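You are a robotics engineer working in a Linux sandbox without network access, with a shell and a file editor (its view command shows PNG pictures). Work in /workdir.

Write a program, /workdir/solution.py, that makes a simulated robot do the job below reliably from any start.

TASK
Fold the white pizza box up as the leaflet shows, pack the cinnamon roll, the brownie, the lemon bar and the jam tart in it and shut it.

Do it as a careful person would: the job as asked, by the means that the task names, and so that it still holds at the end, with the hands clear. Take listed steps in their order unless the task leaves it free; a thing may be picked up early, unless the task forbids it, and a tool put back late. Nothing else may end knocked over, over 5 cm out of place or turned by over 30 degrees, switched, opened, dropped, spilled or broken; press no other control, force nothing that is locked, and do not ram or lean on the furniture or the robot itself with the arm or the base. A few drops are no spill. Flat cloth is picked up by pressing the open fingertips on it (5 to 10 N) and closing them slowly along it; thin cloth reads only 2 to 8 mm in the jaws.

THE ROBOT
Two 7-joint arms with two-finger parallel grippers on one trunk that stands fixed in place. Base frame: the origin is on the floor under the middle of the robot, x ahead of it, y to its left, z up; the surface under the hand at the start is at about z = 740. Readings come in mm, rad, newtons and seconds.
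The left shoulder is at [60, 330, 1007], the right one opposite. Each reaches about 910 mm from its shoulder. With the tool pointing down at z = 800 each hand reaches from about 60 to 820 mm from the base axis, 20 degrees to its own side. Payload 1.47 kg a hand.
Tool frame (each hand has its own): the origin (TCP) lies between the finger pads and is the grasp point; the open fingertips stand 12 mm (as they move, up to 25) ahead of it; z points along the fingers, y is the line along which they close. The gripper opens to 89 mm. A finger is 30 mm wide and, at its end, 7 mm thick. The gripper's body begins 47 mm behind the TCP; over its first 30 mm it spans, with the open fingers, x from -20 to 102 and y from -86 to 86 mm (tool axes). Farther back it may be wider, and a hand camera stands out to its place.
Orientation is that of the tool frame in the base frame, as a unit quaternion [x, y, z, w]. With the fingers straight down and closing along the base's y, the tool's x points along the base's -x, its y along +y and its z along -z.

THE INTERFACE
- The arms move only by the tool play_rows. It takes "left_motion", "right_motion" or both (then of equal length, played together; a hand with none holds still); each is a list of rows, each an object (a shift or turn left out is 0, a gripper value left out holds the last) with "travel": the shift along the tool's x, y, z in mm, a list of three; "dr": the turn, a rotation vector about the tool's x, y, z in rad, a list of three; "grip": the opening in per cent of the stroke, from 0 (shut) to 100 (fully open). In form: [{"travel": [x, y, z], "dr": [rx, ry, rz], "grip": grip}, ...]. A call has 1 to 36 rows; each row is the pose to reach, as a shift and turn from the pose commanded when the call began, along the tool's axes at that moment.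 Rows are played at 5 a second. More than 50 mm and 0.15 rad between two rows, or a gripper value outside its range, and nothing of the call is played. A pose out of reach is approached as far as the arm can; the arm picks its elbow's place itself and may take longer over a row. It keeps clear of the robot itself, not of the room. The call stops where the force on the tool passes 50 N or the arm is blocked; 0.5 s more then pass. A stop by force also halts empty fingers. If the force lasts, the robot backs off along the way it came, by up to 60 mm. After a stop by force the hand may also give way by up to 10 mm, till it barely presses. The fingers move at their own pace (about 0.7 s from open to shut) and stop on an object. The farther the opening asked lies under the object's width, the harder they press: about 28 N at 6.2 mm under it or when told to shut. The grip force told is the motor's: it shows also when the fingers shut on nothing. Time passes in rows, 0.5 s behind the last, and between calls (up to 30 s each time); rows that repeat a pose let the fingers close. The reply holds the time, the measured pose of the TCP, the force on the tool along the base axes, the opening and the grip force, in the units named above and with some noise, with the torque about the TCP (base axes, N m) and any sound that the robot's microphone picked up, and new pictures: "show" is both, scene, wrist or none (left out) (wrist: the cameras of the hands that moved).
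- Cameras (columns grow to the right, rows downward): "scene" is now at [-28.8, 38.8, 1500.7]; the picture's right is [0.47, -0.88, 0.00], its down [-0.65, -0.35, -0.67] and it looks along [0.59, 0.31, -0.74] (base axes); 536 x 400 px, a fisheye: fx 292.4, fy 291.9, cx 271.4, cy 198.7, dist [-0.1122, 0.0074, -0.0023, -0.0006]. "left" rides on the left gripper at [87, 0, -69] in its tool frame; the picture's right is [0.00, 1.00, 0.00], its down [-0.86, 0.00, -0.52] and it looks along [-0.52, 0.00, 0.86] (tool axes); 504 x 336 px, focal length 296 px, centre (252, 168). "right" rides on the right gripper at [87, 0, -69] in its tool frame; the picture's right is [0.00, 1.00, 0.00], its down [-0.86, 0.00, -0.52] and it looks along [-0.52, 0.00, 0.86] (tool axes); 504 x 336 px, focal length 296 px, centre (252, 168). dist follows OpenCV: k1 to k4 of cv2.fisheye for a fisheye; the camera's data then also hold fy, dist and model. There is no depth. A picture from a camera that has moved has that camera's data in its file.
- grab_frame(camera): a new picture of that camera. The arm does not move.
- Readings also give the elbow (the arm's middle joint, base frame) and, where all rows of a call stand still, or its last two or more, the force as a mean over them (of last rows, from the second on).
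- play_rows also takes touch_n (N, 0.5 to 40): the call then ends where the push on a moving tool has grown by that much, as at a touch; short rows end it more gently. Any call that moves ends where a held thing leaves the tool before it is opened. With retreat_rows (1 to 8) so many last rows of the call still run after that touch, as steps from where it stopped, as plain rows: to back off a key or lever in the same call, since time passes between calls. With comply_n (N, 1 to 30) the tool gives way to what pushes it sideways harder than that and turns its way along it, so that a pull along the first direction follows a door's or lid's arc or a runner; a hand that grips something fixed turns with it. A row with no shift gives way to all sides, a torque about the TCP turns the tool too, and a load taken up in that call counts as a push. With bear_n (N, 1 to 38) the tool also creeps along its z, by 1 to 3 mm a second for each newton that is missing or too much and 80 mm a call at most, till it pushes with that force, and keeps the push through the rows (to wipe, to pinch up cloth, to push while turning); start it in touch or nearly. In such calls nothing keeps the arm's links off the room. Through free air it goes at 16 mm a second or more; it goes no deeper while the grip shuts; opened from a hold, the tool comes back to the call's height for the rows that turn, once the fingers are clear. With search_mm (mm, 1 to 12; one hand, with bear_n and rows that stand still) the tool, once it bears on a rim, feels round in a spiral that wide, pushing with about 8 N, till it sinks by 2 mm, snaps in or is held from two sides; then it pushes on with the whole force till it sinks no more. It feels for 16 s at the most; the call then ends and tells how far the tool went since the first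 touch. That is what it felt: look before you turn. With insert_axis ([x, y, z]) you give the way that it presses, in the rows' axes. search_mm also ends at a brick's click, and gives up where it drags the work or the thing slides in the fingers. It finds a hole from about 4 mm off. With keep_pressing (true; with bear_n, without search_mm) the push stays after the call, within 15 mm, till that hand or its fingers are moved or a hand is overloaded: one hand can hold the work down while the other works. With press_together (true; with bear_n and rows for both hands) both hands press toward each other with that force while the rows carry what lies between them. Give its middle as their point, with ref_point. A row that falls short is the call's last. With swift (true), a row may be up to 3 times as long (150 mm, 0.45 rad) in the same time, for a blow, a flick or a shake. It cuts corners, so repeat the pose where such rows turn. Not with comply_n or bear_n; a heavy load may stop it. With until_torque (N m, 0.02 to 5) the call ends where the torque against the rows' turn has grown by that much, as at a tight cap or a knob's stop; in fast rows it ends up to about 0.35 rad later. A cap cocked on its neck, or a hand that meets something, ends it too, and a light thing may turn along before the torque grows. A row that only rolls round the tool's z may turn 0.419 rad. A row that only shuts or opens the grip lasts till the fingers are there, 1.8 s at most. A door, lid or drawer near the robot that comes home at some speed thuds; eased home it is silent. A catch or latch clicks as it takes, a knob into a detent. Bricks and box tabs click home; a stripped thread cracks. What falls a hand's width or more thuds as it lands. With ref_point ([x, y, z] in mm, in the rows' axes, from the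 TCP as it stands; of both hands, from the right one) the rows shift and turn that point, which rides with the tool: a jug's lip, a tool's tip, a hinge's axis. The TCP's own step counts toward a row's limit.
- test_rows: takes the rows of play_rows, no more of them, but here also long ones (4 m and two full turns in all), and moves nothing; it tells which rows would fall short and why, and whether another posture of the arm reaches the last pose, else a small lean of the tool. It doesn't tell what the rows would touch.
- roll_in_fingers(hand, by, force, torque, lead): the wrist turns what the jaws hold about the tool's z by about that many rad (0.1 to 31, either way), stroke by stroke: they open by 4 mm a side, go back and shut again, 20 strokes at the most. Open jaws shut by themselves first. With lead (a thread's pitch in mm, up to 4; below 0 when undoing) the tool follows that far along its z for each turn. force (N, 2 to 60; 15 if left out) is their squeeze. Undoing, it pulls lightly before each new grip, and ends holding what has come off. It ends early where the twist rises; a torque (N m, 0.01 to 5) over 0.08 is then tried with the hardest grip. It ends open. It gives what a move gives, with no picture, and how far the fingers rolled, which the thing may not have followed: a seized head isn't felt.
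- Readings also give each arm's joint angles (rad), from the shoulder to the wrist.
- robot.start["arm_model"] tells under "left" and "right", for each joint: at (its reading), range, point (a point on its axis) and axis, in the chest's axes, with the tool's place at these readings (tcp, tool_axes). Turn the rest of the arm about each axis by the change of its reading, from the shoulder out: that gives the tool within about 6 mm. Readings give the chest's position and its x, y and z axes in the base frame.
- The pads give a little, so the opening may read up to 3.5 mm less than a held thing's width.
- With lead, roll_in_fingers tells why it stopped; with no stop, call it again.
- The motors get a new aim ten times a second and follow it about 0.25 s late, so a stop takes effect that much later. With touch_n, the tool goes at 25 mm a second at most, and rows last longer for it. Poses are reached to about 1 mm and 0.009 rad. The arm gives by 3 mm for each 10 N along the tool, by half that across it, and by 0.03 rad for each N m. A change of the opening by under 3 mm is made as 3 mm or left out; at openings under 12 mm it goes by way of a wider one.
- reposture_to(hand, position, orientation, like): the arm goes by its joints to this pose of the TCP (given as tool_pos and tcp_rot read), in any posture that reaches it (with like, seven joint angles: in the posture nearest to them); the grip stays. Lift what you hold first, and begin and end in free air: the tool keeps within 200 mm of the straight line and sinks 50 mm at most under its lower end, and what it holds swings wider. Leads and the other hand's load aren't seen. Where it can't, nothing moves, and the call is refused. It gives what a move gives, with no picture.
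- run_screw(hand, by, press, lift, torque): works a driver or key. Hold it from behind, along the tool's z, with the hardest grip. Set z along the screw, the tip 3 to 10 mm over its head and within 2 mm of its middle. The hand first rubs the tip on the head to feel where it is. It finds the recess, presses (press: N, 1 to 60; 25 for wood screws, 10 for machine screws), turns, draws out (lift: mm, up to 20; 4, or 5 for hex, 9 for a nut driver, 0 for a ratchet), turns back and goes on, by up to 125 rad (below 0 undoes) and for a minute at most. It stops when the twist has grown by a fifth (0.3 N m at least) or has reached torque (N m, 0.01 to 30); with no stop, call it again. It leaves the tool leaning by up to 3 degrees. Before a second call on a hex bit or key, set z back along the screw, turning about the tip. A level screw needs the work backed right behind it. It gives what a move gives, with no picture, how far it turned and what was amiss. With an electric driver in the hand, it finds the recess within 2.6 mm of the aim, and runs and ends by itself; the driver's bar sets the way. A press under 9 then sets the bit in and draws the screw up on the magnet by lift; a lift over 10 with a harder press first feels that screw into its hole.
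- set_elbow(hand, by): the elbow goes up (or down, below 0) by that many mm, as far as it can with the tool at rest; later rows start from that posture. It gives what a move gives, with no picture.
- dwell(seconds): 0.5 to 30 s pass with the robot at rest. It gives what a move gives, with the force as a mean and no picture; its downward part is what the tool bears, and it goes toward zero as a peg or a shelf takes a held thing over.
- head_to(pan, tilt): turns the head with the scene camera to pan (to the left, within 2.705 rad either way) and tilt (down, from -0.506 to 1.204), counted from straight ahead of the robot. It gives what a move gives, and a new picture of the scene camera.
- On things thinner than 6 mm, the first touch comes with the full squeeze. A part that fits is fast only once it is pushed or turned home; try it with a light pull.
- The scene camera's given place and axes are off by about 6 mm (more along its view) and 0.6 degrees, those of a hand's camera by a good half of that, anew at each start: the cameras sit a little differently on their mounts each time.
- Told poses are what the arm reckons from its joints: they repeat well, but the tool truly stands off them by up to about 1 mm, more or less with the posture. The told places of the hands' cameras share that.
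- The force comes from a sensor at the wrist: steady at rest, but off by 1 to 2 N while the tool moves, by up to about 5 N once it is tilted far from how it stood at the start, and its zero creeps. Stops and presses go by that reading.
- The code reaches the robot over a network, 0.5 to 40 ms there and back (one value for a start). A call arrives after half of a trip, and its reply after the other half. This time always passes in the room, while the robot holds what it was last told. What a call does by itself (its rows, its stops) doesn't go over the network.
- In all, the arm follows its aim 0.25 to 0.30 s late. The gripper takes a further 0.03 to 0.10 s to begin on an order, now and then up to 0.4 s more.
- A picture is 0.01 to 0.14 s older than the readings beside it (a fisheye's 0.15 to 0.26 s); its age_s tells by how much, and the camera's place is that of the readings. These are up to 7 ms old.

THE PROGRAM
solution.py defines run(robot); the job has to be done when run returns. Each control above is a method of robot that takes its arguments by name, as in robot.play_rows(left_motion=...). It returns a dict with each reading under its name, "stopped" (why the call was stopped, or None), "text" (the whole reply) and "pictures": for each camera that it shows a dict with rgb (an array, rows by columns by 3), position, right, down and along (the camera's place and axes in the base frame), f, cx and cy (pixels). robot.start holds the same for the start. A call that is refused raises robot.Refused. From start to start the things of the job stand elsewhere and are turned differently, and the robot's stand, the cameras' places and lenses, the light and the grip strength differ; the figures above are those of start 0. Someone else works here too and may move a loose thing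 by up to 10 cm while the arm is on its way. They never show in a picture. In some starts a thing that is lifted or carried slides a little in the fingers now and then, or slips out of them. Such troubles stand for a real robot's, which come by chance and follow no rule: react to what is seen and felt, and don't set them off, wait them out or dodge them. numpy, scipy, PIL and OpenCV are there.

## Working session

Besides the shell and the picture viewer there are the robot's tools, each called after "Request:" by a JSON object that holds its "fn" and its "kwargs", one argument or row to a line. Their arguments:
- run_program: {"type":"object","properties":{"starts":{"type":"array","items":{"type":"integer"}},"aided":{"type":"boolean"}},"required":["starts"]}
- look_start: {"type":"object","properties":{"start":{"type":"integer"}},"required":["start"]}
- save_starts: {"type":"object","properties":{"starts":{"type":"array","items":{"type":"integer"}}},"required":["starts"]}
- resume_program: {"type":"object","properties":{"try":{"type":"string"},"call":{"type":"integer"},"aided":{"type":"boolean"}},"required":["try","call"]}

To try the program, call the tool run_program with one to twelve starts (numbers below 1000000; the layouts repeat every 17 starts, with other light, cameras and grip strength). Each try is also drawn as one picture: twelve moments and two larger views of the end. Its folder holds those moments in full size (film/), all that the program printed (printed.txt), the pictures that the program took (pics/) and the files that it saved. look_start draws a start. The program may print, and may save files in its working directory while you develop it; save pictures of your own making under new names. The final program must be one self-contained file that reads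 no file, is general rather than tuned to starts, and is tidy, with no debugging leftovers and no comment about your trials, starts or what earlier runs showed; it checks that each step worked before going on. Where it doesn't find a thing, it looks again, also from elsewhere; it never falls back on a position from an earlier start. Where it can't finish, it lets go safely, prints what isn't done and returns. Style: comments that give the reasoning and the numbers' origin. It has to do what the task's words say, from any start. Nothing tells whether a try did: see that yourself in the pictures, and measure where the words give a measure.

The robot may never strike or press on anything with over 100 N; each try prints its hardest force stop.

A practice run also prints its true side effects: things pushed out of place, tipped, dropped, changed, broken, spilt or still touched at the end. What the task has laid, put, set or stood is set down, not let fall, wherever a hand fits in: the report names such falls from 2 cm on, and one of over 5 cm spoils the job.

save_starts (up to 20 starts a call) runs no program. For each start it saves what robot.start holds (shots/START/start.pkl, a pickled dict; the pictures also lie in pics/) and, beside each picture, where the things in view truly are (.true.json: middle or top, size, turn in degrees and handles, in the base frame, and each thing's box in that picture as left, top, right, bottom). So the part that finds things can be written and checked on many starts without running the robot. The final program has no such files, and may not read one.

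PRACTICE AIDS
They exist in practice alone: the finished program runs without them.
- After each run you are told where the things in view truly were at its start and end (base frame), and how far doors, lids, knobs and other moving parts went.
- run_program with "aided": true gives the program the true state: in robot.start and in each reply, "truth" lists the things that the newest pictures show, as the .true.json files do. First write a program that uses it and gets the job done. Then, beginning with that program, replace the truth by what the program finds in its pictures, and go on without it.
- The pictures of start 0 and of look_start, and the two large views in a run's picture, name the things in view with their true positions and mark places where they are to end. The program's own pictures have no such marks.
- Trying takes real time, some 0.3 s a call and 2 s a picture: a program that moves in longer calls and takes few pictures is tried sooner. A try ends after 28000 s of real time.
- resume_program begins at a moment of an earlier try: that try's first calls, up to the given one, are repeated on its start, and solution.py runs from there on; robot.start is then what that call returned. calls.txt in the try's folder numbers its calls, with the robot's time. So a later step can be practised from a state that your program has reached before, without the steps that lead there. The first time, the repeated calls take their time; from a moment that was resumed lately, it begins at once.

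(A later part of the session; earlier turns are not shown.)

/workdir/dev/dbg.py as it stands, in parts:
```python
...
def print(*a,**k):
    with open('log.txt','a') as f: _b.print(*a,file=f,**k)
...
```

Request:
{"fn": "run_program", "kwargs": {
  "starts": [100,101,102,103,104,105,106,107,108,109,113,115]
}}

```text
start 100: the program ran to its end; ended at 952 s after 547 calls; force stops 0; side effects: none; picture: runs/088_start100/film.png
truly, at the start (base frame, mm): white pizza box middle [462.0, 350.0, 741.0], turned -41.0 degrees; cinnamon roll middle [586.0, -79.0, 758.0], turned 125.0 degrees; white pizza box inside top [463.0, 351.0, 743.0], turned -41.0 degrees; brownie middle [616.0, 30.0, 755.0], turned 130.0 degrees; lemon bar middle [657.0, -29.0, 755.0], turned 121.0 degrees; jam tart middle [545.0, -20.0, 754.0], turned 125.0 degrees; white pizza box front wall middle [391.0, 266.0, 741.0], turned to -0.0 degrees (shut 90.0, open 0.0); white pizza box left side middle [383.0, 419.0, 741.0], turned to 0.0 degrees (shut 90.0, open 0.0); white pizza box right side middle [542.0, 282.0, 741.0], turned to 0.0 degrees (shut 90.0, open 0.0); white pizza box back wall middle [534.0, 434.0, 741.0], turned to -0.0 degrees (shut 90.0, open 0.0); white pizza box wall top middle [373.0, 246.0, 741.0], turned to -0.0 degrees (shut 90.0, open 0.0); white pizza box left front ear middle [309.0, 333.0, 741.0], turned to -0.0 degrees (shut 90.0, open 0.0); white pizza box right front ear middle [469.0, 196.0, 741.0], turned to -0.0 degrees (shut 90.0, open 0.0); white pizza box inner wall middle [356.0, 226.0, 741.0], turned to 0.0 degrees (shut 90.0, open 0.0); white pizza box left back ear middle [454.0, 502.0, 741.0], turned to 0.0 degrees (shut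 90.0, open 0.0); white pizza box right back ear middle [613.0, 365.0, 741.0], turned to 0.0 degrees (shut 90.0, open 0.0)
truly, at the end (base frame, mm): white pizza box left back ear middle [370.0, 225.0, 765.0], turned to 89.5 degrees (shut 90.0, open 0.0); airlock bell middle [520.0, -680.0, 761.0], turned -90.0 degrees; white pizza box back wall middle [425.0, 230.0, 765.0], turned to 87.5 degrees (shut 90.0, open 0.0)
truly, parts that move: white pizza box front wall turns from 90 (shut) to 0 (open) degrees: -0 at the start, -1.3 to 90.7 on the way, 89.4 at the end; white pizza box left side turns from 90 (shut) to 0 (open) degrees: 0 at the start, 0 to 145.5 on the way, 89.3 at the end; white pizza box right side turns from 90 (shut) to 0 (open) degrees: 0 at the start, 0 to 144 on the way, 89.3 at the end; white pizza box back wall turns from 90 (shut) to 0 (open) degrees: -0 at the start, -1.9 to 90.5 on the way, 87.5 at the end; white pizza box wall top turns from 90 (shut) to 0 (open) degrees: -0 at the start, -0.1 to 97.7 on the way, 86.7 at the end; white pizza box left front ear turns from 90 (shut) to 0 (open) degrees: -0 at the start, -26.2 to 157.4 on the way, 89.6 at the end; white pizza box right front ear turns from 90 (shut) to 0 (open) degrees: -0 at the start, -21.8 to 155.9 on the way, 89.6 at the end; white pizza box inner wall turns from 90 (shut) to 0 (open) degrees: 0 at the start, 0 to 109.3 on the way, 92.4 at the end
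The box is folded, packed and shut.

start 101: the program ran to its end; ended at 970 s after 536 calls; force stops 0; side effects: none; picture: runs/088_start101/film.png
truly, at the start (base frame, mm): white pizza box middle [518.0, 208.0, 741.0], turned 49.0 degrees; cinnamon roll middle [570.0, -223.0, 758.0], turned 88.0 degrees; white pizza box inside top [517.0, 209.0, 743.0], turned 49.0 degrees; brownie middle [658.0, -154.0, 755.0], turned 93.0 degrees; lemon bar middle [656.0, -226.0, 755.0], turned 84.0 degrees; jam tart middle [572.0, -151.0, 754.0], turned 88.0 degrees; white pizza box left side middle [449.0, 129.0, 741.0], turned to 0.0 degrees (shut 90.0, open 0.0); white pizza box left back ear middle [367.0, 201.0, 741.0], turned to 0.0 degrees (shut 90.0, open 0.0); white pizza box back wall middle [435.0, 281.0, 741.0], turned to -0.0 degrees (shut 90.0, open 0.0); white pizza box left front ear middle [534.0, 55.0, 741.0], turned to -0.0 degrees (shut 90.0, open 0.0); baking tin middle [614.0, -189.0, 744.0], turned 88.0 degrees; white pizza box front wall middle [601.0, 135.0, 741.0], turned to -0.0 degrees (shut 90.0, open 0.0); white pizza box left lid wing middle [291.0, 280.0, 741.0], turned to 0.0 degrees (shut 90.0, open 0.0); white pizza box lid middle [356.0, 350.0, 741.0], turned to -0.0 degrees (shut 90.0, open 0.0); white pizza box right side middle [588.0, 287.0, 741.0], turned to -0.0 degrees (shut 90.0, open 0.0); white pizza box wall top middle [621.0, 118.0, 741.0], turned to -0.0 degrees (shut 90.0, open 0.0)
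truly, at the end (base frame, mm): white pizza box back wall middle [453.0, 227.0, 765.0], turned to 87.4 degrees (shut 90.0, open 0.0)
truly, parts that move: white pizza box left side turns from 90 (shut) to 0 (open) degrees: 0 at the start, 0 to 146.7 on the way, 89.3 at the end; white pizza box left back ear turns from 90 (shut) to 0 (open) degrees: 0 at the start, -27.9 to 150.9 on the way, 89.4 at the end; white pizza box back wall turns from 90 (shut) to 0 (open) degrees: -0 at the start, -1.9 to 90.5 on the way, 87.4 at the end; white pizza box left front ear turns from 90 (shut) to 0 (open) degrees: -0 at the start, -27.9 to 158.9 on the way, 89.6 at the end; white pizza box front wall turns from 90 (shut) to 0 (open) degrees: -0 at the start, -2.3 to 90.6 on the way, 89.4 at the end; white pizza box left lid wing turns from 90 (shut) to 0 (open) degrees: 0 at the start, -0.1 to 157 on the way, 92.4 at the end; white pizza box lid turns from 90 (shut) to 0 (open) degrees: -0 at the start, -1.4 to 93.2 on the way, 93.2 at the end; white pizza box right side turns from 90 (shut) to 0 (open) degrees: -0 at the start, -0 to 142.5 on the way, 89.3 at the end
Packing the lemon bar: it is no longer where it was
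The box is folded, packed and shut.

start 102: the program ran to its end; ended at 959 s after 540 calls; force stops 0; side effects: none; picture: runs/088_start102/film.png
truly, at the start (base frame, mm): white pizza box middle [463.0, 300.0, 741.0], turned -23.0 degrees; cinnamon roll middle [432.0, -30.0, 758.0], turned -29.0 degrees; white pizza box inside top [464.0, 302.0, 743.0], turned -23.0 degrees; brownie middle [454.0, -140.0, 755.0], turned -24.0 degrees; lemon bar middle [390.0, -105.0, 755.0], turned -33.0 degrees; jam tart middle [495.0, -64.0, 754.0], turned -29.0 degrees; baking tin middle [443.0, -85.0, 744.0], turned -29.0 degrees; white pizza box left side middle [366.0, 341.0, 741.0], turned to 0.0 degrees (shut 90.0, open 0.0); white pizza box left front ear middle [323.0, 237.0, 741.0], turned to -0.0 degrees (shut 90.0, open 0.0); white pizza box front wall middle [421.0, 199.0, 741.0], turned to -0.0 degrees (shut 90.0, open 0.0); white pizza box wall top middle [410.0, 174.0, 741.0], turned to -0.0 degrees (shut 90.0, open 0.0); white pizza box inner wall middle [400.0, 149.0, 741.0], turned to 0.0 degrees (shut 90.0, open 0.0); white pizza box left back ear middle [408.0, 442.0, 741.0], turned to 0.0 degrees (shut 90.0, open 0.0); white pizza box back wall middle [505.0, 402.0, 741.0], turned to -0.0 degrees (shut 90.0, open 0.0); white pizza box right side middle [560.0, 260.0, 741.0], turned to 0.0 degrees (shut 90.0, open 0.0); white pizza box right front ear middle [517.0, 156.0, 741.0], turned to -0.0 degrees (shut 90.0, open 0.0)
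truly, at the end (base frame, mm): white pizza box back wall middle [429.0, 244.0, 765.0], turned to 87.3 degrees (shut 90.0, open 0.0); baking tin middle [443.0, -85.0, 744.0], turned -29.0 degrees
truly, parts that move: white pizza box left side turns from 90 (shut) to 0 (open) degrees: 0 at the start, 0 to 144.4 on the way, 89.2 at the end; white pizza box left front ear turns from 90 (shut) to 0 (open) degrees: -0 at the start, -23.1 to 155.6 on the way, 89.6 at the end; white pizza box front wall turns from 90 (shut) to 0 (open) degrees: -0 at the start, -1.2 to 90.7 on the way, 89.4 at the end; white pizza box wall top turns from 90 (shut) to 0 (open) degrees: -0 at the start, -0.1 to 98 on the way, 85.6 at the end; white pizza box inner wall turns from 90 (shut) to 0 (open) degrees: 0 at the start, 0 to 108.6 on the way, 93.5 at the end; white pizza box left back ear turns from 90 (shut) to 0 (open) degrees: 0 at the start, -23 to 149 on the way, 89.5 at the end; white pizza box back wall turns from 90 (shut) to 0 (open) degrees: -0 at the start, -2 to 90.5 on the way, 87.3 at the end; white pizza box right side turns from 90 (shut) to 0 (open) degrees: 0 at the start, 0 to 144.2 on the way, 89.4 at the end
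The box is folded, packed and shut.

start 103: the program ran to its end; ended at 964 s after 559 calls; force stops 0; side effects: none; picture: runs/088_start103/film.png
truly, at the start (base frame, mm): white pizza box middle [413.0, 235.0, 741.0], turned 20.0 degrees; cinnamon roll middle [455.0, -133.0, 758.0], turned 86.0 degrees; white pizza box inside top [413.0, 237.0, 743.0], turned 20.0 degrees; brownie middle [545.0, -67.0, 755.0], turned 91.0 degrees; lemon bar middle [541.0, -139.0, 755.0], turned 82.0 degrees; jam tart middle [460.0, -62.0, 754.0], turned 86.0 degrees; baking tin middle [500.0, -100.0, 744.0], turned 86.0 degrees; white pizza box front wall middle [451.0, 132.0, 741.0], turned to -0.0 degrees (shut 90.0, open 0.0); white pizza box right side middle [512.0, 272.0, 741.0], turned to 0.0 degrees (shut 90.0, open 0.0); white pizza box right front ear middle [551.0, 166.0, 741.0], turned to -0.0 degrees (shut 90.0, open 0.0); white pizza box wall top middle [461.0, 106.0, 741.0], turned to -0.0 degrees (shut 90.0, open 0.0); white pizza box inner wall middle [470.0, 82.0, 741.0], turned to 0.0 degrees (shut 90.0, open 0.0); white pizza box left side middle [314.0, 199.0, 741.0], turned to 0.0 degrees (shut 90.0, open 0.0); white pizza box left front ear middle [354.0, 93.0, 741.0], turned to -0.0 degrees (shut 90.0, open 0.0); white pizza box back wall middle [375.0, 339.0, 741.0], turned to -0.0 degrees (shut 90.0, open 0.0); white pizza box right back ear middle [474.0, 374.0, 741.0], turned to 0.0 degrees (shut 90.0, open 0.0)
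truly, at the end (base frame, mm): airlock bell middle [420.0, -680.0, 761.0], turned -90.0 degrees; white pizza box back wall middle [405.0, 221.0, 765.0], turned to 87.4 degrees (shut 90.0, open 0.0); baking tin middle [500.0, -100.0, 744.0], turned 86.0 degrees
truly, parts that move: white pizza box front wall turns from 90 (shut) to 0 (open) degrees: -0 at the start, -0.5 to 90.6 on the way, 89.4 at the end; white pizza box right side turns from 90 (shut) to 0 (open) degrees: 0 at the start, 0 to 143.9 on the way, 89.8 at the end; white pizza box right front ear turns from 90 (shut) to 0 (open) degrees: -0 at the start, -21.7 to 156.8 on the way, 89.6 at the end; white pizza box wall top turns from 90 (shut) to 0 (open) degrees: -0 at the start, -0.1 to 97.9 on the way, 85.4 at the end; white pizza box inner wall turns from 90 (shut) to 0 (open) degrees: 0 at the start, 0 to 101.8 on the way, 93.7 at the end; white pizza box left side turns from 90 (shut) to 0 (open) degrees: 0 at the start, 0 to 146.6 on the way, 89.3 at the end; white pizza box left front ear turns from 90 (shut) to 0 (open) degrees: -0 at the start, -27.9 to 158.8 on the way, 89.6 at the end; white pizza box back wall turns from 90 (shut) to 0 (open) degrees: -0 at the start, -1.9 to 90.5 on the way, 87.4 at the end
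The box is folded, packed and shut.

start 104: the program ran to its end; ended at 884 s after 486 calls; force stops 0; side effects: none; picture: runs/088_start104/film.png
truly, at the start (base frame, mm): white pizza box middle [435.0, 121.0, 741.0], turned 8.0 degrees; cinnamon roll middle [687.0, -223.0, 758.0], turned -152.0 degrees; white pizza box inside top [434.0, 122.0, 743.0], turned 8.0 degrees; brownie middle [582.0, -182.0, 755.0], turned -147.0 degrees; lemon bar middle [646.0, -148.0, 755.0], turned -156.0 degrees; jam tart middle [623.0, -257.0, 754.0], turned -152.0 degrees; white pizza box back wall middle [420.0, 230.0, 741.0], turned to -0.0 degrees (shut 90.0, open 0.0); white pizza box right side middle [539.0, 135.0, 741.0], turned to 0.0 degrees (shut 90.0, open 0.0); white pizza box left side middle [330.0, 106.0, 741.0], turned to 0.0 degrees (shut 90.0, open 0.0); white pizza box right back ear middle [524.0, 244.0, 741.0], turned to 0.0 degrees (shut 90.0, open 0.0); white pizza box front wall middle [450.0, 12.0, 741.0], turned to -0.0 degrees (shut 90.0, open 0.0); white pizza box left back ear middle [316.0, 215.0, 741.0], turned to 0.0 degrees (shut 90.0, open 0.0); white pizza box wall top middle [453.0, -15.0, 741.0], turned to -0.0 degrees (shut 90.0, open 0.0); white pizza box right front ear middle [554.0, 24.0, 741.0], turned to -0.0 degrees (shut 90.0, open 0.0); baking tin middle [634.0, -203.0, 744.0], turned -152.0 degrees; white pizza box left front ear middle [346.0, -5.0, 741.0], turned to -0.0 degrees (shut 90.0, open 0.0)
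truly, at the end (base frame, mm): white pizza box left back ear middle [338.0, 267.0, 765.0], turned to 89.4 degrees (shut 90.0, open 0.0); white pizza box back wall middle [394.0, 270.0, 765.0], turned to 87.3 degrees (shut 90.0, open 0.0); white pizza box lid middle [391.0, 189.0, 788.0], turned to 92.9 degrees (shut 90.0, open 0.0); white pizza box left lid wing middle [315.0, 189.0, 770.0], turned to 93.8 degrees (shut 90.0, open 0.0)
truly, parts that move: white pizza box back wall turns from 90 (shut) to 0 (open) degrees: -0 at the start, -1.9 to 90.6 on the way, 87.3 at the end; white pizza box right side turns from 90 (shut) to 0 (open) degrees: 0 at the start, 0 to 142.9 on the way, 89.4 at the end; white pizza box left side turns from 90 (shut) to 0 (open) degrees: 0 at the start, 0 to 146.5 on the way, 89.2 at the end; white pizza box right back ear turns from 90 (shut) to 0 (open) degrees: 0 at the start, -18.8 to 146.3 on the way, 89.4 at the end; white pizza box front wall turns from 90 (shut) to 0 (open) degrees: -0 at the start, -0.9 to 90.7 on the way, 89.4 at the end; white pizza box left back ear turns from 90 (shut) to 0 (open) degrees: 0 at the start, -27.9 to 148.6 on the way, 89.4 at the end; white pizza box wall top turns from 90 (shut) to 0 (open) degrees: -0 at the start, -0 to 97.9 on the way, 86.8 at the end; white pizza box right front ear turns from 90 (shut) to 0 (open) degrees: -0 at the start, -18.8 to 156.8 on the way, 89.6 at the end
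The box is folded, packed and shut.

start 105: the program ran to its end; ended at 897 s after 498 calls; force stops 0; side effects: none; picture: runs/088_start105/film.png
truly, at the start (base frame, mm): white pizza box middle [418.0, 75.0, 741.0], turned 12.0 degrees; cinnamon roll middle [462.0, -244.0, 758.0], turned -3.0 degrees; white pizza box inside top [418.0, 77.0, 743.0], turned 12.0 degrees; brownie middle [529.0, -334.0, 755.0], turned 2.0 degrees; lemon bar middle [457.0, -330.0, 755.0], turned -7.0 degrees; jam tart middle [533.0, -248.0, 754.0], turned -3.0 degrees; baking tin middle [495.0, -289.0, 744.0], turned -3.0 degrees; white pizza box left side middle [316.0, 53.0, 741.0], turned to 0.0 degrees (shut 90.0, open 0.0); white pizza box front wall middle [442.0, -32.0, 741.0], turned to -0.0 degrees (shut 90.0, open 0.0); white pizza box left front ear middle [340.0, -57.0, 741.0], turned to -0.0 degrees (shut 90.0, open 0.0); white pizza box wall top middle [447.0, -59.0, 741.0], turned to -0.0 degrees (shut 90.0, open 0.0); white pizza box inner wall middle [453.0, -85.0, 741.0], turned to 0.0 degrees (shut 90.0, open 0.0); white pizza box right side middle [521.0, 97.0, 741.0], turned to 0.0 degrees (shut 90.0, open 0.0); white pizza box back wall middle [395.0, 183.0, 741.0], turned to -0.0 degrees (shut 90.0, open 0.0); white pizza box left back ear middle [293.0, 160.0, 741.0], turned to 0.0 degrees (shut 90.0, open 0.0); white pizza box right front ear middle [545.0, -12.0, 741.0], turned to -0.0 degrees (shut 90.0, open 0.0)
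truly, at the end (base frame, mm): baking tin middle [495.0, -289.0, 744.0], turned -3.0 degrees; white pizza box back wall middle [433.0, 271.0, 765.0], turned to 87.4 degrees (shut 90.0, open 0.0); white pizza box lid middle [432.0, 190.0, 788.0], turned to 93.2 degrees (shut 90.0, open 0.0)
truly, parts that move: white pizza box left side turns from 90 (shut) to 0 (open) degrees: 0 at the start, 0 to 146.7 on the way, 89.3 at the end; white pizza box front wall turns from 90 (shut) to 0 (open) degrees: -0 at the start, -2.9 to 90.6 on the way, 89.4 at the end; white pizza box left front ear turns from 90 (shut) to 0 (open) degrees: -0 at the start, -27.9 to 157.3 on the way, 89.6 at the end; white pizza box wall top turns from 90 (shut) to 0 (open) degrees: -0 at the start, -0.1 to 97.8 on the way, 89.7 at the end; white pizza box inner wall turns from 90 (shut) to 0 (open) degrees: 0 at the start, 0 to 100.1 on the way, 89.5 at the end; white pizza box right side turns from 90 (shut) to 0 (open) degrees: 0 at the start, 0 to 142.8 on the way, 89.5 at the end; white pizza box back wall turns from 90 (shut) to 0 (open) degrees: -0 at the start, -1.9 to 90.5 on the way, 87.4 at the end; white pizza box left back ear turns from 90 (shut) to 0 (open) degrees: 0 at the start, -27.9 to 147.4 on the way, 89.4 at the end
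The box is folded, packed and shut.

start 106: the program ran to its end; ended at 980 s after 528 calls; force stops 0; side effects: none; picture: runs/088_start106/film.png
truly, at the start (base frame, mm): white pizza box middle [411.0, 188.0, 741.0], turned 171.0 degrees; cinnamon roll middle [561.0, -176.0, 758.0], turned 3.0 degrees; white pizza box inside top [411.0, 186.0, 743.0], turned 171.0 degrees; brownie middle [637.0, -258.0, 755.0], turned 8.0 degrees; lemon bar middle [566.0, -262.0, 755.0], turned -1.0 degrees; jam tart middle [633.0, -172.0, 754.0], turned 3.0 degrees; white pizza box back wall middle [394.0, 79.0, 741.0], turned to -0.0 degrees (shut 90.0, open 0.0); white pizza box lid flap middle [362.0, -124.0, 741.0], turned to 0.0 degrees (shut 90.0, open 0.0); white pizza box right back ear middle [290.0, 96.0, 741.0], turned to 0.0 degrees (shut 90.0, open 0.0); white pizza box right side middle [307.0, 204.0, 741.0], turned to -0.0 degrees (shut 90.0, open 0.0); white pizza box left back ear middle [498.0, 63.0, 741.0], turned to 0.0 degrees (shut 90.0, open 0.0); white pizza box lid middle [377.0, -25.0, 741.0], turned to -0.0 degrees (shut 90.0, open 0.0); white pizza box left side middle [515.0, 171.0, 741.0], turned to 0.0 degrees (shut 90.0, open 0.0); white pizza box right lid wing middle [283.0, -13.0, 741.0], turned to 0.0 degrees (shut 90.0, open 0.0); white pizza box left lid wing middle [471.0, -43.0, 741.0], turned to 0.0 degrees (shut 90.0, open 0.0); baking tin middle [599.0, -217.0, 744.0], turned 3.0 degrees
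truly, at the end (base frame, mm): white pizza box left back ear middle [384.0, 264.0, 765.0], turned to 89.4 degrees (shut 90.0, open 0.0); white pizza box back wall middle [439.0, 272.0, 765.0], turned to 87.3 degrees (shut 90.0, open 0.0); baking tin middle [599.0, -217.0, 744.0], turned 3.0 degrees
truly, parts that move: white pizza box back wall turns from 90 (shut) to 0 (open) degrees: -0 at the start, -1.9 to 90.6 on the way, 87.3 at the end; white pizza box lid flap turns from 90 (shut) to 0 (open) degrees: 0 at the start, 0 to 125.7 on the way, 86.5 at the end; white pizza box right back ear turns from 90 (shut) to 0 (open) degrees: 0 at the start, -20.3 to 147.8 on the way, 89.4 at the end; white pizza box right side turns from 90 (shut) to 0 (open) degrees: -0 at the start, -0 to 143.5 on the way, 89.3 at the end; white pizza box left back ear turns from 90 (shut) to 0 (open) degrees: 0 at the start, -27.9 to 146.3 on the way, 89.4 at the end; white pizza box lid turns from 90 (shut) to 0 (open) degrees: -0 at the start, -1.4 to 93.2 on the way, 93.1 at the end; white pizza box left side turns from 90 (shut) to 0 (open) degrees: 0 at the start, -0.1 to 146.6 on the way, 89.3 at the end; white pizza box right lid wing turns from 90 (shut) to 0 (open) degrees: 0 at the start, -0.1 to 155.4 on the way, 91.5 at the end
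The box is folded, packed and shut.

start 107: the program ran to its end; ended at 894 s after 502 calls; force stops 0; side effects: none; picture: runs/088_start107/film.png
truly, at the start (base frame, mm): white pizza box middle [357.0, 258.0, 741.0], turned 14.0 degrees; cinnamon roll middle [459.0, -75.0, 758.0], turned -85.0 degrees; white pizza box inside top [356.0, 259.0, 743.0], turned 14.0 degrees; brownie middle [379.0, -154.0, 755.0], turned -80.0 degrees; lemon bar middle [373.0, -82.0, 755.0], turned -89.0 degrees; jam tart middle [465.0, -147.0, 754.0], turned -85.0 degrees; white pizza box right front ear middle [486.0, 174.0, 741.0], turned to -0.0 degrees (shut 90.0, open 0.0); white pizza box right side middle [459.0, 283.0, 741.0], turned to 0.0 degrees (shut 90.0, open 0.0); white pizza box front wall middle [383.0, 151.0, 741.0], turned to -0.0 degrees (shut 90.0, open 0.0); baking tin middle [419.0, -115.0, 744.0], turned -85.0 degrees; white pizza box wall top middle [390.0, 125.0, 741.0], turned to -0.0 degrees (shut 90.0, open 0.0); white pizza box inner wall middle [396.0, 99.0, 741.0], turned to 0.0 degrees (shut 90.0, open 0.0); white pizza box right back ear middle [432.0, 389.0, 741.0], turned to 0.0 degrees (shut 90.0, open 0.0); leaflet middle [762.0, 181.0, 873.0], turned -89.0 degrees; white pizza box left front ear middle [282.0, 123.0, 741.0], turned to -0.0 degrees (shut 90.0, open 0.0); white pizza box back wall middle [330.0, 365.0, 741.0], turned to -0.0 degrees (shut 90.0, open 0.0)
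truly, at the end (base frame, mm): baking tin middle [419.0, -115.0, 744.0], turned -85.0 degrees; white pizza box back wall middle [437.0, 232.0, 765.0], turned to 87.4 degrees (shut 90.0, open 0.0)
truly, parts that move: white pizza box right front ear turns from 90 (shut) to 0 (open) degrees: -0 at the start, -22.1 to 155.6 on the way, 89.6 at the end; white pizza box right side turns from 90 (shut) to 0 (open) degrees: 0 at the start, 0 to 144.1 on the way, 89.5 at the end; white pizza box front wall turns from 90 (shut) to 0 (open) degrees: -0 at the start, -2.2 to 90.7 on the way, 89.4 at the end; white pizza box wall top turns from 90 (shut) to 0 (open) degrees: -0 at the start, -0.1 to 97.8 on the way, 88.9 at the end; white pizza box inner wall turns from 90 (shut) to 0 (open) degrees: 0 at the start, 0 to 108.7 on the way, 90.2 at the end; white pizza box right back ear turns from 90 (shut) to 0 (open) degrees: 0 at the start, -22.1 to 144.2 on the way, 89.4 at the end; white pizza box left front ear turns from 90 (shut) to 0 (open) degrees: -0 at the start, -27.9 to 157.5 on the way, 89.6 at the end; white pizza box back wall turns from 90 (shut) to 0 (open) degrees: -0 at the start, -1.9 to 90.6 on the way, 87.4 at the end
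The box is folded, packed and shut.

start 108: the program ran to its end; ended at 937 s after 531 calls; force stops 0; side effects: none; picture: runs/088_start108/film.png
truly, at the start (base frame, mm): white pizza box middle [481.0, 61.0, 741.0], turned 5.0 degrees; cinnamon roll middle [597.0, -190.0, 758.0], turned -67.0 degrees; white pizza box inside top [481.0, 62.0, 743.0], turned 5.0 degrees; brownie middle [545.0, -290.0, 755.0], turned -62.0 degrees; lemon bar middle [517.0, -224.0, 755.0], turned -71.0 degrees; jam tart middle [624.0, -257.0, 754.0], turned -67.0 degrees; baking tin middle [571.0, -240.0, 744.0], turned -67.0 degrees; white pizza box left side middle [377.0, 51.0, 741.0], turned to 0.0 degrees (shut 90.0, open 0.0); white pizza box inner wall middle [496.0, -102.0, 741.0], turned to 0.0 degrees (shut 90.0, open 0.0); white pizza box left front ear middle [387.0, -61.0, 741.0], turned to -0.0 degrees (shut 90.0, open 0.0); white pizza box front wall middle [491.0, -49.0, 741.0], turned to -0.0 degrees (shut 90.0, open 0.0); white pizza box left back ear middle [367.0, 160.0, 741.0], turned to 0.0 degrees (shut 90.0, open 0.0); white pizza box wall top middle [494.0, -76.0, 741.0], turned to -0.0 degrees (shut 90.0, open 0.0); white pizza box back wall middle [471.0, 171.0, 741.0], turned to -0.0 degrees (shut 90.0, open 0.0); white pizza box right side middle [586.0, 70.0, 741.0], turned to 0.0 degrees (shut 90.0, open 0.0); white pizza box right front ear middle [596.0, -42.0, 741.0], turned to -0.0 degrees (shut 90.0, open 0.0)
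truly, at the end (base frame, mm): baking tin middle [571.0, -240.0, 744.0], turned -67.0 degrees; white pizza box back wall middle [451.0, 227.0, 765.0], turned to 87.3 degrees (shut 90.0, open 0.0)
truly, parts that move: white pizza box left side turns from 90 (shut) to 0 (open) degrees: 0 at the start, 0 to 146.5 on the way, 89.3 at the end; white pizza box inner wall turns from 90 (shut) to 0 (open) degrees: 0 at the start, 0 to 109.2 on the way, 93.7 at the end; white pizza box left front ear turns from 90 (shut) to 0 (open) degrees: -0 at the start, -27.9 to 155.1 on the way, 89.6 at the end; white pizza box front wall turns from 90 (shut) to 0 (open) degrees: -0 at the start, -4.2 to 90.6 on the way, 89.4 at the end; white pizza box left back ear turns from 90 (shut) to 0 (open) degrees: 0 at the start, -27.9 to 149.7 on the way, 89.4 at the end; white pizza box wall top turns from 90 (shut) to 0 (open) degrees: -0 at the start, -0.1 to 96.9 on the way, 85.4 at the end; white pizza box back wall turns from 90 (shut) to 0 (open) degrees: -0 at the start, -0.8 to 90.5 on the way, 87.3 at the end; white pizza box right side turns from 90 (shut) to 0 (open) degrees: 0 at the start, 0 to 142.5 on the way, 89.4 at the end
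The box is folded, packed and shut.

start 109: the program ran to its end; ended at 946 s after 524 calls; force stops 0; side effects: none; picture: runs/088_start109/film.png
truly, at the start (base frame, mm): white pizza box middle [512.0, 219.0, 741.0], turned 51.0 degrees; cinnamon roll middle [588.0, -63.0, 758.0], turned -18.0 degrees; white pizza box inside top [511.0, 220.0, 743.0], turned 51.0 degrees; brownie middle [630.0, -167.0, 755.0], turned -13.0 degrees; lemon bar middle [562.0, -145.0, 755.0], turned -22.0 degrees; jam tart middle [657.0, -85.0, 754.0], turned -18.0 degrees; white pizza box left side middle [447.0, 137.0, 741.0], turned to 0.0 degrees (shut 90.0, open 0.0); white pizza box left back ear middle [361.0, 205.0, 741.0], turned to 0.0 degrees (shut 90.0, open 0.0); white pizza box back wall middle [426.0, 288.0, 741.0], turned to -0.0 degrees (shut 90.0, open 0.0); white pizza box left front ear middle [535.0, 66.0, 741.0], turned to -0.0 degrees (shut 90.0, open 0.0); white pizza box front wall middle [599.0, 150.0, 741.0], turned to -0.0 degrees (shut 90.0, open 0.0); white pizza box left lid wing middle [282.0, 281.0, 741.0], turned to 0.0 degrees (shut 90.0, open 0.0); white pizza box lid middle [344.0, 353.0, 741.0], turned to -0.0 degrees (shut 90.0, open 0.0); white pizza box right side middle [578.0, 301.0, 741.0], turned to -0.0 degrees (shut 90.0, open 0.0); white pizza box wall top middle [620.0, 133.0, 741.0], turned to 0.0 degrees (shut 90.0, open 0.0); white pizza box right back ear middle [492.0, 369.0, 741.0], turned to 0.0 degrees (shut 90.0, open 0.0)
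truly, at the end (base frame, mm): white pizza box back wall middle [462.0, 229.0, 765.0], turned to 87.4 degrees (shut 90.0, open 0.0)
truly, parts that move: white pizza box left side turns from 90 (shut) to 0 (open) degrees: 0 at the start, 0 to 147.1 on the way, 89.4 at the end; white pizza box left back ear turns from 90 (shut) to 0 (open) degrees: 0 at the start, -29.6 to 146 on the way, 89.4 at the end; white pizza box back wall turns from 90 (shut) to 0 (open) degrees: -0 at the start, -2 to 90.5 on the way, 87.4 at the end; white pizza box left front ear turns from 90 (shut) to 0 (open) degrees: -0 at the start, -29.6 to 159.5 on the way, 89.6 at the end; white pizza box front wall turns from 90 (shut) to 0 (open) degrees: -0 at the start, -1.2 to 90.6 on the way, 89.4 at the end; white pizza box left lid wing turns from 90 (shut) to 0 (open) degrees: 0 at the start, 0 to 158.2 on the way, 93.4 at the end; white pizza box lid turns from 90 (shut) to 0 (open) degrees: -0 at the start, -3.8 to 93.7 on the way, 93.7 at the end; white pizza box right side turns from 90 (shut) to 0 (open) degrees: -0 at the start, -0 to 143.3 on the way, 89.4 at the end
The box is folded, packed and shut.

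start 113: the program ran to its end; ended at 883 s after 500 calls; force stops 0; side effects: none; picture: runs/088_start113/film.png
truly, at the start (base frame, mm): white pizza box middle [388.0, 175.0, 741.0], turned 10.0 degrees; cinnamon roll middle [526.0, -276.0, 758.0], turned 159.0 degrees; white pizza box inside top [388.0, 176.0, 743.0], turned 10.0 degrees; brownie middle [491.0, -170.0, 755.0], turned 164.0 degrees; lemon bar middle [558.0, -196.0, 755.0], turned 155.0 degrees; jam tart middle [459.0, -250.0, 754.0], turned 159.0 degrees; white pizza box front wall middle [406.0, 66.0, 741.0], turned to -0.0 degrees (shut 90.0, open 0.0); white pizza box right front ear middle [510.0, 81.0, 741.0], turned to -0.0 degrees (shut 90.0, open 0.0); white pizza box wall top middle [411.0, 39.0, 741.0], turned to -0.0 degrees (shut 90.0, open 0.0); white pizza box inner wall middle [415.0, 13.0, 741.0], turned to 0.0 degrees (shut 90.0, open 0.0); baking tin middle [508.0, -223.0, 744.0], turned 159.0 degrees; white pizza box right side middle [492.0, 192.0, 741.0], turned to 0.0 degrees (shut 90.0, open 0.0); white pizza box left front ear middle [303.0, 46.0, 741.0], turned to -0.0 degrees (shut 90.0, open 0.0); white pizza box left side middle [284.0, 157.0, 741.0], turned to 0.0 degrees (shut 90.0, open 0.0); white pizza box back wall middle [369.0, 283.0, 741.0], turned to -0.0 degrees (shut 90.0, open 0.0); white pizza box right back ear middle [473.0, 300.0, 741.0], turned to 0.0 degrees (shut 90.0, open 0.0)
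truly, at the end (base frame, mm): baking tin middle [508.0, -223.0, 744.0], turned 159.0 degrees; white pizza box back wall middle [422.0, 271.0, 765.0], turned to 87.4 degrees (shut 90.0, open 0.0); airlock bell middle [470.0, -730.0, 761.0], turned -90.0 degrees; white pizza box lid middle [423.0, 190.0, 788.0], turned to 93.1 degrees (shut 90.0, open 0.0)
truly, parts that move: white pizza box front wall turns from 90 (shut) to 0 (open) degrees: -0 at the start, -1.1 to 90.6 on the way, 89.4 at the end; white pizza box right front ear turns from 90 (shut) to 0 (open) degrees: -0 at the start, -19.5 to 157.6 on the way, 89.6 at the end; white pizza box wall top turns from 90 (shut) to 0 (open) degrees: -0 at the start, -0 to 96.2 on the way, 89.6 at the end; white pizza box inner wall turns from 90 (shut) to 0 (open) degrees: 0 at the start, 0 to 101.2 on the way, 89.6 at the end; white pizza box right side turns from 90 (shut) to 0 (open) degrees: 0 at the start, 0 to 143.1 on the way, 89.3 at the end; white pizza box left front ear turns from 90 (shut) to 0 (open) degrees: -0 at the start, -27.9 to 155.7 on the way, 89.6 at the end; white pizza box left side turns from 90 (shut) to 0 (open) degrees: 0 at the start, 0 to 146.7 on the way, 89.3 at the end; white pizza box back wall turns from 90 (shut) to 0 (open) degrees: -0 at the start, -1.9 to 90.6 on the way, 87.4 at the end
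Packing the jam tart: it is no longer where it was
The box is folded, packed and shut.

start 115: the program ran to its end; ended at 879 s after 492 calls; force stops 0; side effects: none; picture: runs/088_start115/film.png
truly, at the start (base frame, mm): white pizza box middle [347.0, 82.0, 741.0], turned 15.0 degrees; cinnamon roll middle [441.0, -254.0, 758.0], turned -40.0 degrees; white pizza box inside top [347.0, 84.0, 743.0], turned 15.0 degrees; brownie middle [441.0, -366.0, 755.0], turned -35.0 degrees; lemon bar middle [386.0, -320.0, 755.0], turned -44.0 degrees; jam tart middle [496.0, -300.0, 754.0], turned -40.0 degrees; baking tin middle [441.0, -310.0, 744.0], turned -40.0 degrees; white pizza box right front ear middle [478.0, 0.0, 741.0], turned to -0.0 degrees (shut 90.0, open 0.0); white pizza box right side middle [449.0, 109.0, 741.0], turned to -0.0 degrees (shut 90.0, open 0.0); white pizza box front wall middle [375.0, -24.0, 741.0], turned to -0.0 degrees (shut 90.0, open 0.0); white pizza box wall top middle [382.0, -50.0, 741.0], turned to -0.0 degrees (shut 90.0, open 0.0); white pizza box inner wall middle [389.0, -76.0, 741.0], turned to -0.0 degrees (shut 90.0, open 0.0); white pizza box right back ear middle [421.0, 215.0, 741.0], turned to 0.0 degrees (shut 90.0, open 0.0); leaflet middle [809.0, 178.0, 873.0], turned -94.0 degrees; white pizza box left front ear middle [274.0, -53.0, 741.0], turned to -0.0 degrees (shut 90.0, open 0.0); white pizza box back wall middle [319.0, 189.0, 741.0], turned to -0.0 degrees (shut 90.0, open 0.0)
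truly, at the end (base frame, mm): baking tin middle [441.0, -310.0, 744.0], turned -40.0 degrees; white pizza box left back ear middle [366.0, 261.0, 765.0], turned to 89.4 degrees (shut 90.0, open 0.0); white pizza box back wall middle [421.0, 267.0, 765.0], turned to 87.4 degrees (shut 90.0, open 0.0)
truly, parts that move: white pizza box right front ear turns from 90 (shut) to 0 (open) degrees: -0 at the start, -24.1 to 154.5 on the way, 89.6 at the end; white pizza box right side turns from 90 (shut) to 0 (open) degrees: -0 at the start, -0 to 144.8 on the way, 89.2 at the end; white pizza box front wall turns from 90 (shut) to 0 (open) degrees: -0 at the start, -0.4 to 90.6 on the way, 89.4 at the end; white pizza box wall top turns from 90 (shut) to 0 (open) degrees: -0 at the start, -0.1 to 88.8 on the way, 85.9 at the end; white pizza box inner wall turns from 90 (shut) to 0 (open) degrees: -0 at the start, -0 to 108.8 on the way, 93.2 at the end; white pizza box right back ear turns from 90 (shut) to 0 (open) degrees: 0 at the start, -24.1 to 144 on the way, 89.4 at the end; white pizza box left front ear turns from 90 (shut) to 0 (open) degrees: -0 at the start, -28.3 to 158.5 on the way, 89.6 at the end; white pizza box back wall turns from 90 (shut) to 0 (open) degrees: -0 at the start, -2 to 90.6 on the way, 87.4 at the end
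The box is folded, packed and shut.
```

```bash
cd /workdir; cmp solution.py dev/final_088.py && echo same; cat > dev/endmont.py <<'EOF'
import sys,glob,os
from PIL import Image,ImageDraw
ds=sorted(glob.glob(f'/workdir/runs/{sys.argv[1]}_start*'))
num=lambda f:int(os.path.basename(f).split('_')[0])
W,Hh=252,168
M=Image.new('RGB',(W*6,Hh*((len(ds)+1)//2)))
for k,d in enumerate(ds):
    R=sorted(glob.glob(d+'/pics/*_right.png'),key=num); L=sorted(glob.glob(d+'/pics/*_left.png'),key=num)
    for j,f in enumerate((R[-1],L[-2],L[-1])):
        im=Image.open(f).convert('RGB')
        im=im.crop((102,0,432,220)) if j==0 else im.crop((102,20,432,240)) if j==1 else im
        im=im.resize((W,Hh)); ImageDraw.Draw(im).text((3,3),d.split('start')[-1],fill=(255,255,0))
        M.paste(im,((k%2*3+j)*W,k//2*Hh))
M.save('/workdir/dev/end_%s.png'%sys.argv[1])
EOF
python3 dev/endmont.py 088
```

```text
same
```

View /workdir/dev/end_088.png

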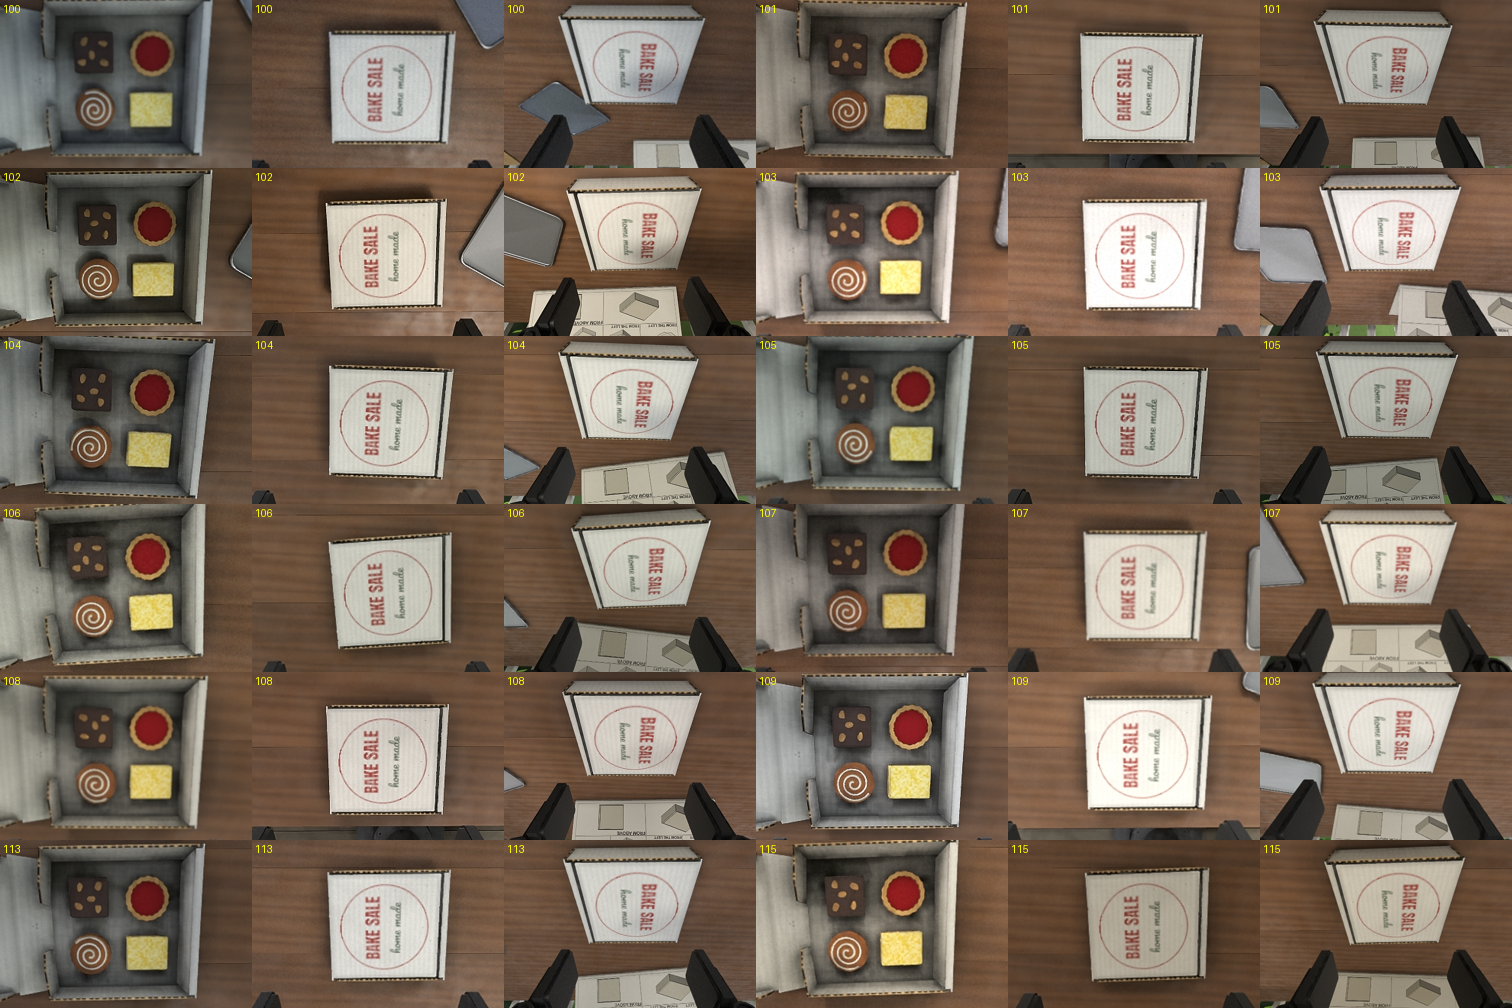

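```bash
cd /workdir && cmp solution.py dev/final_088.py && echo same && wc -l solution.py && python3 -c "import ast;ast.parse(open('solution.py').read());print('parses')" && grep -n "open(\|truth\|pickle\|imread\|imwrite\|\.save(" solution.py | head; ls runs | tail -5
```

```text
same
1413 solution.py
parses
088_start107
088_start108
088_start109
088_start113
088_start115
```

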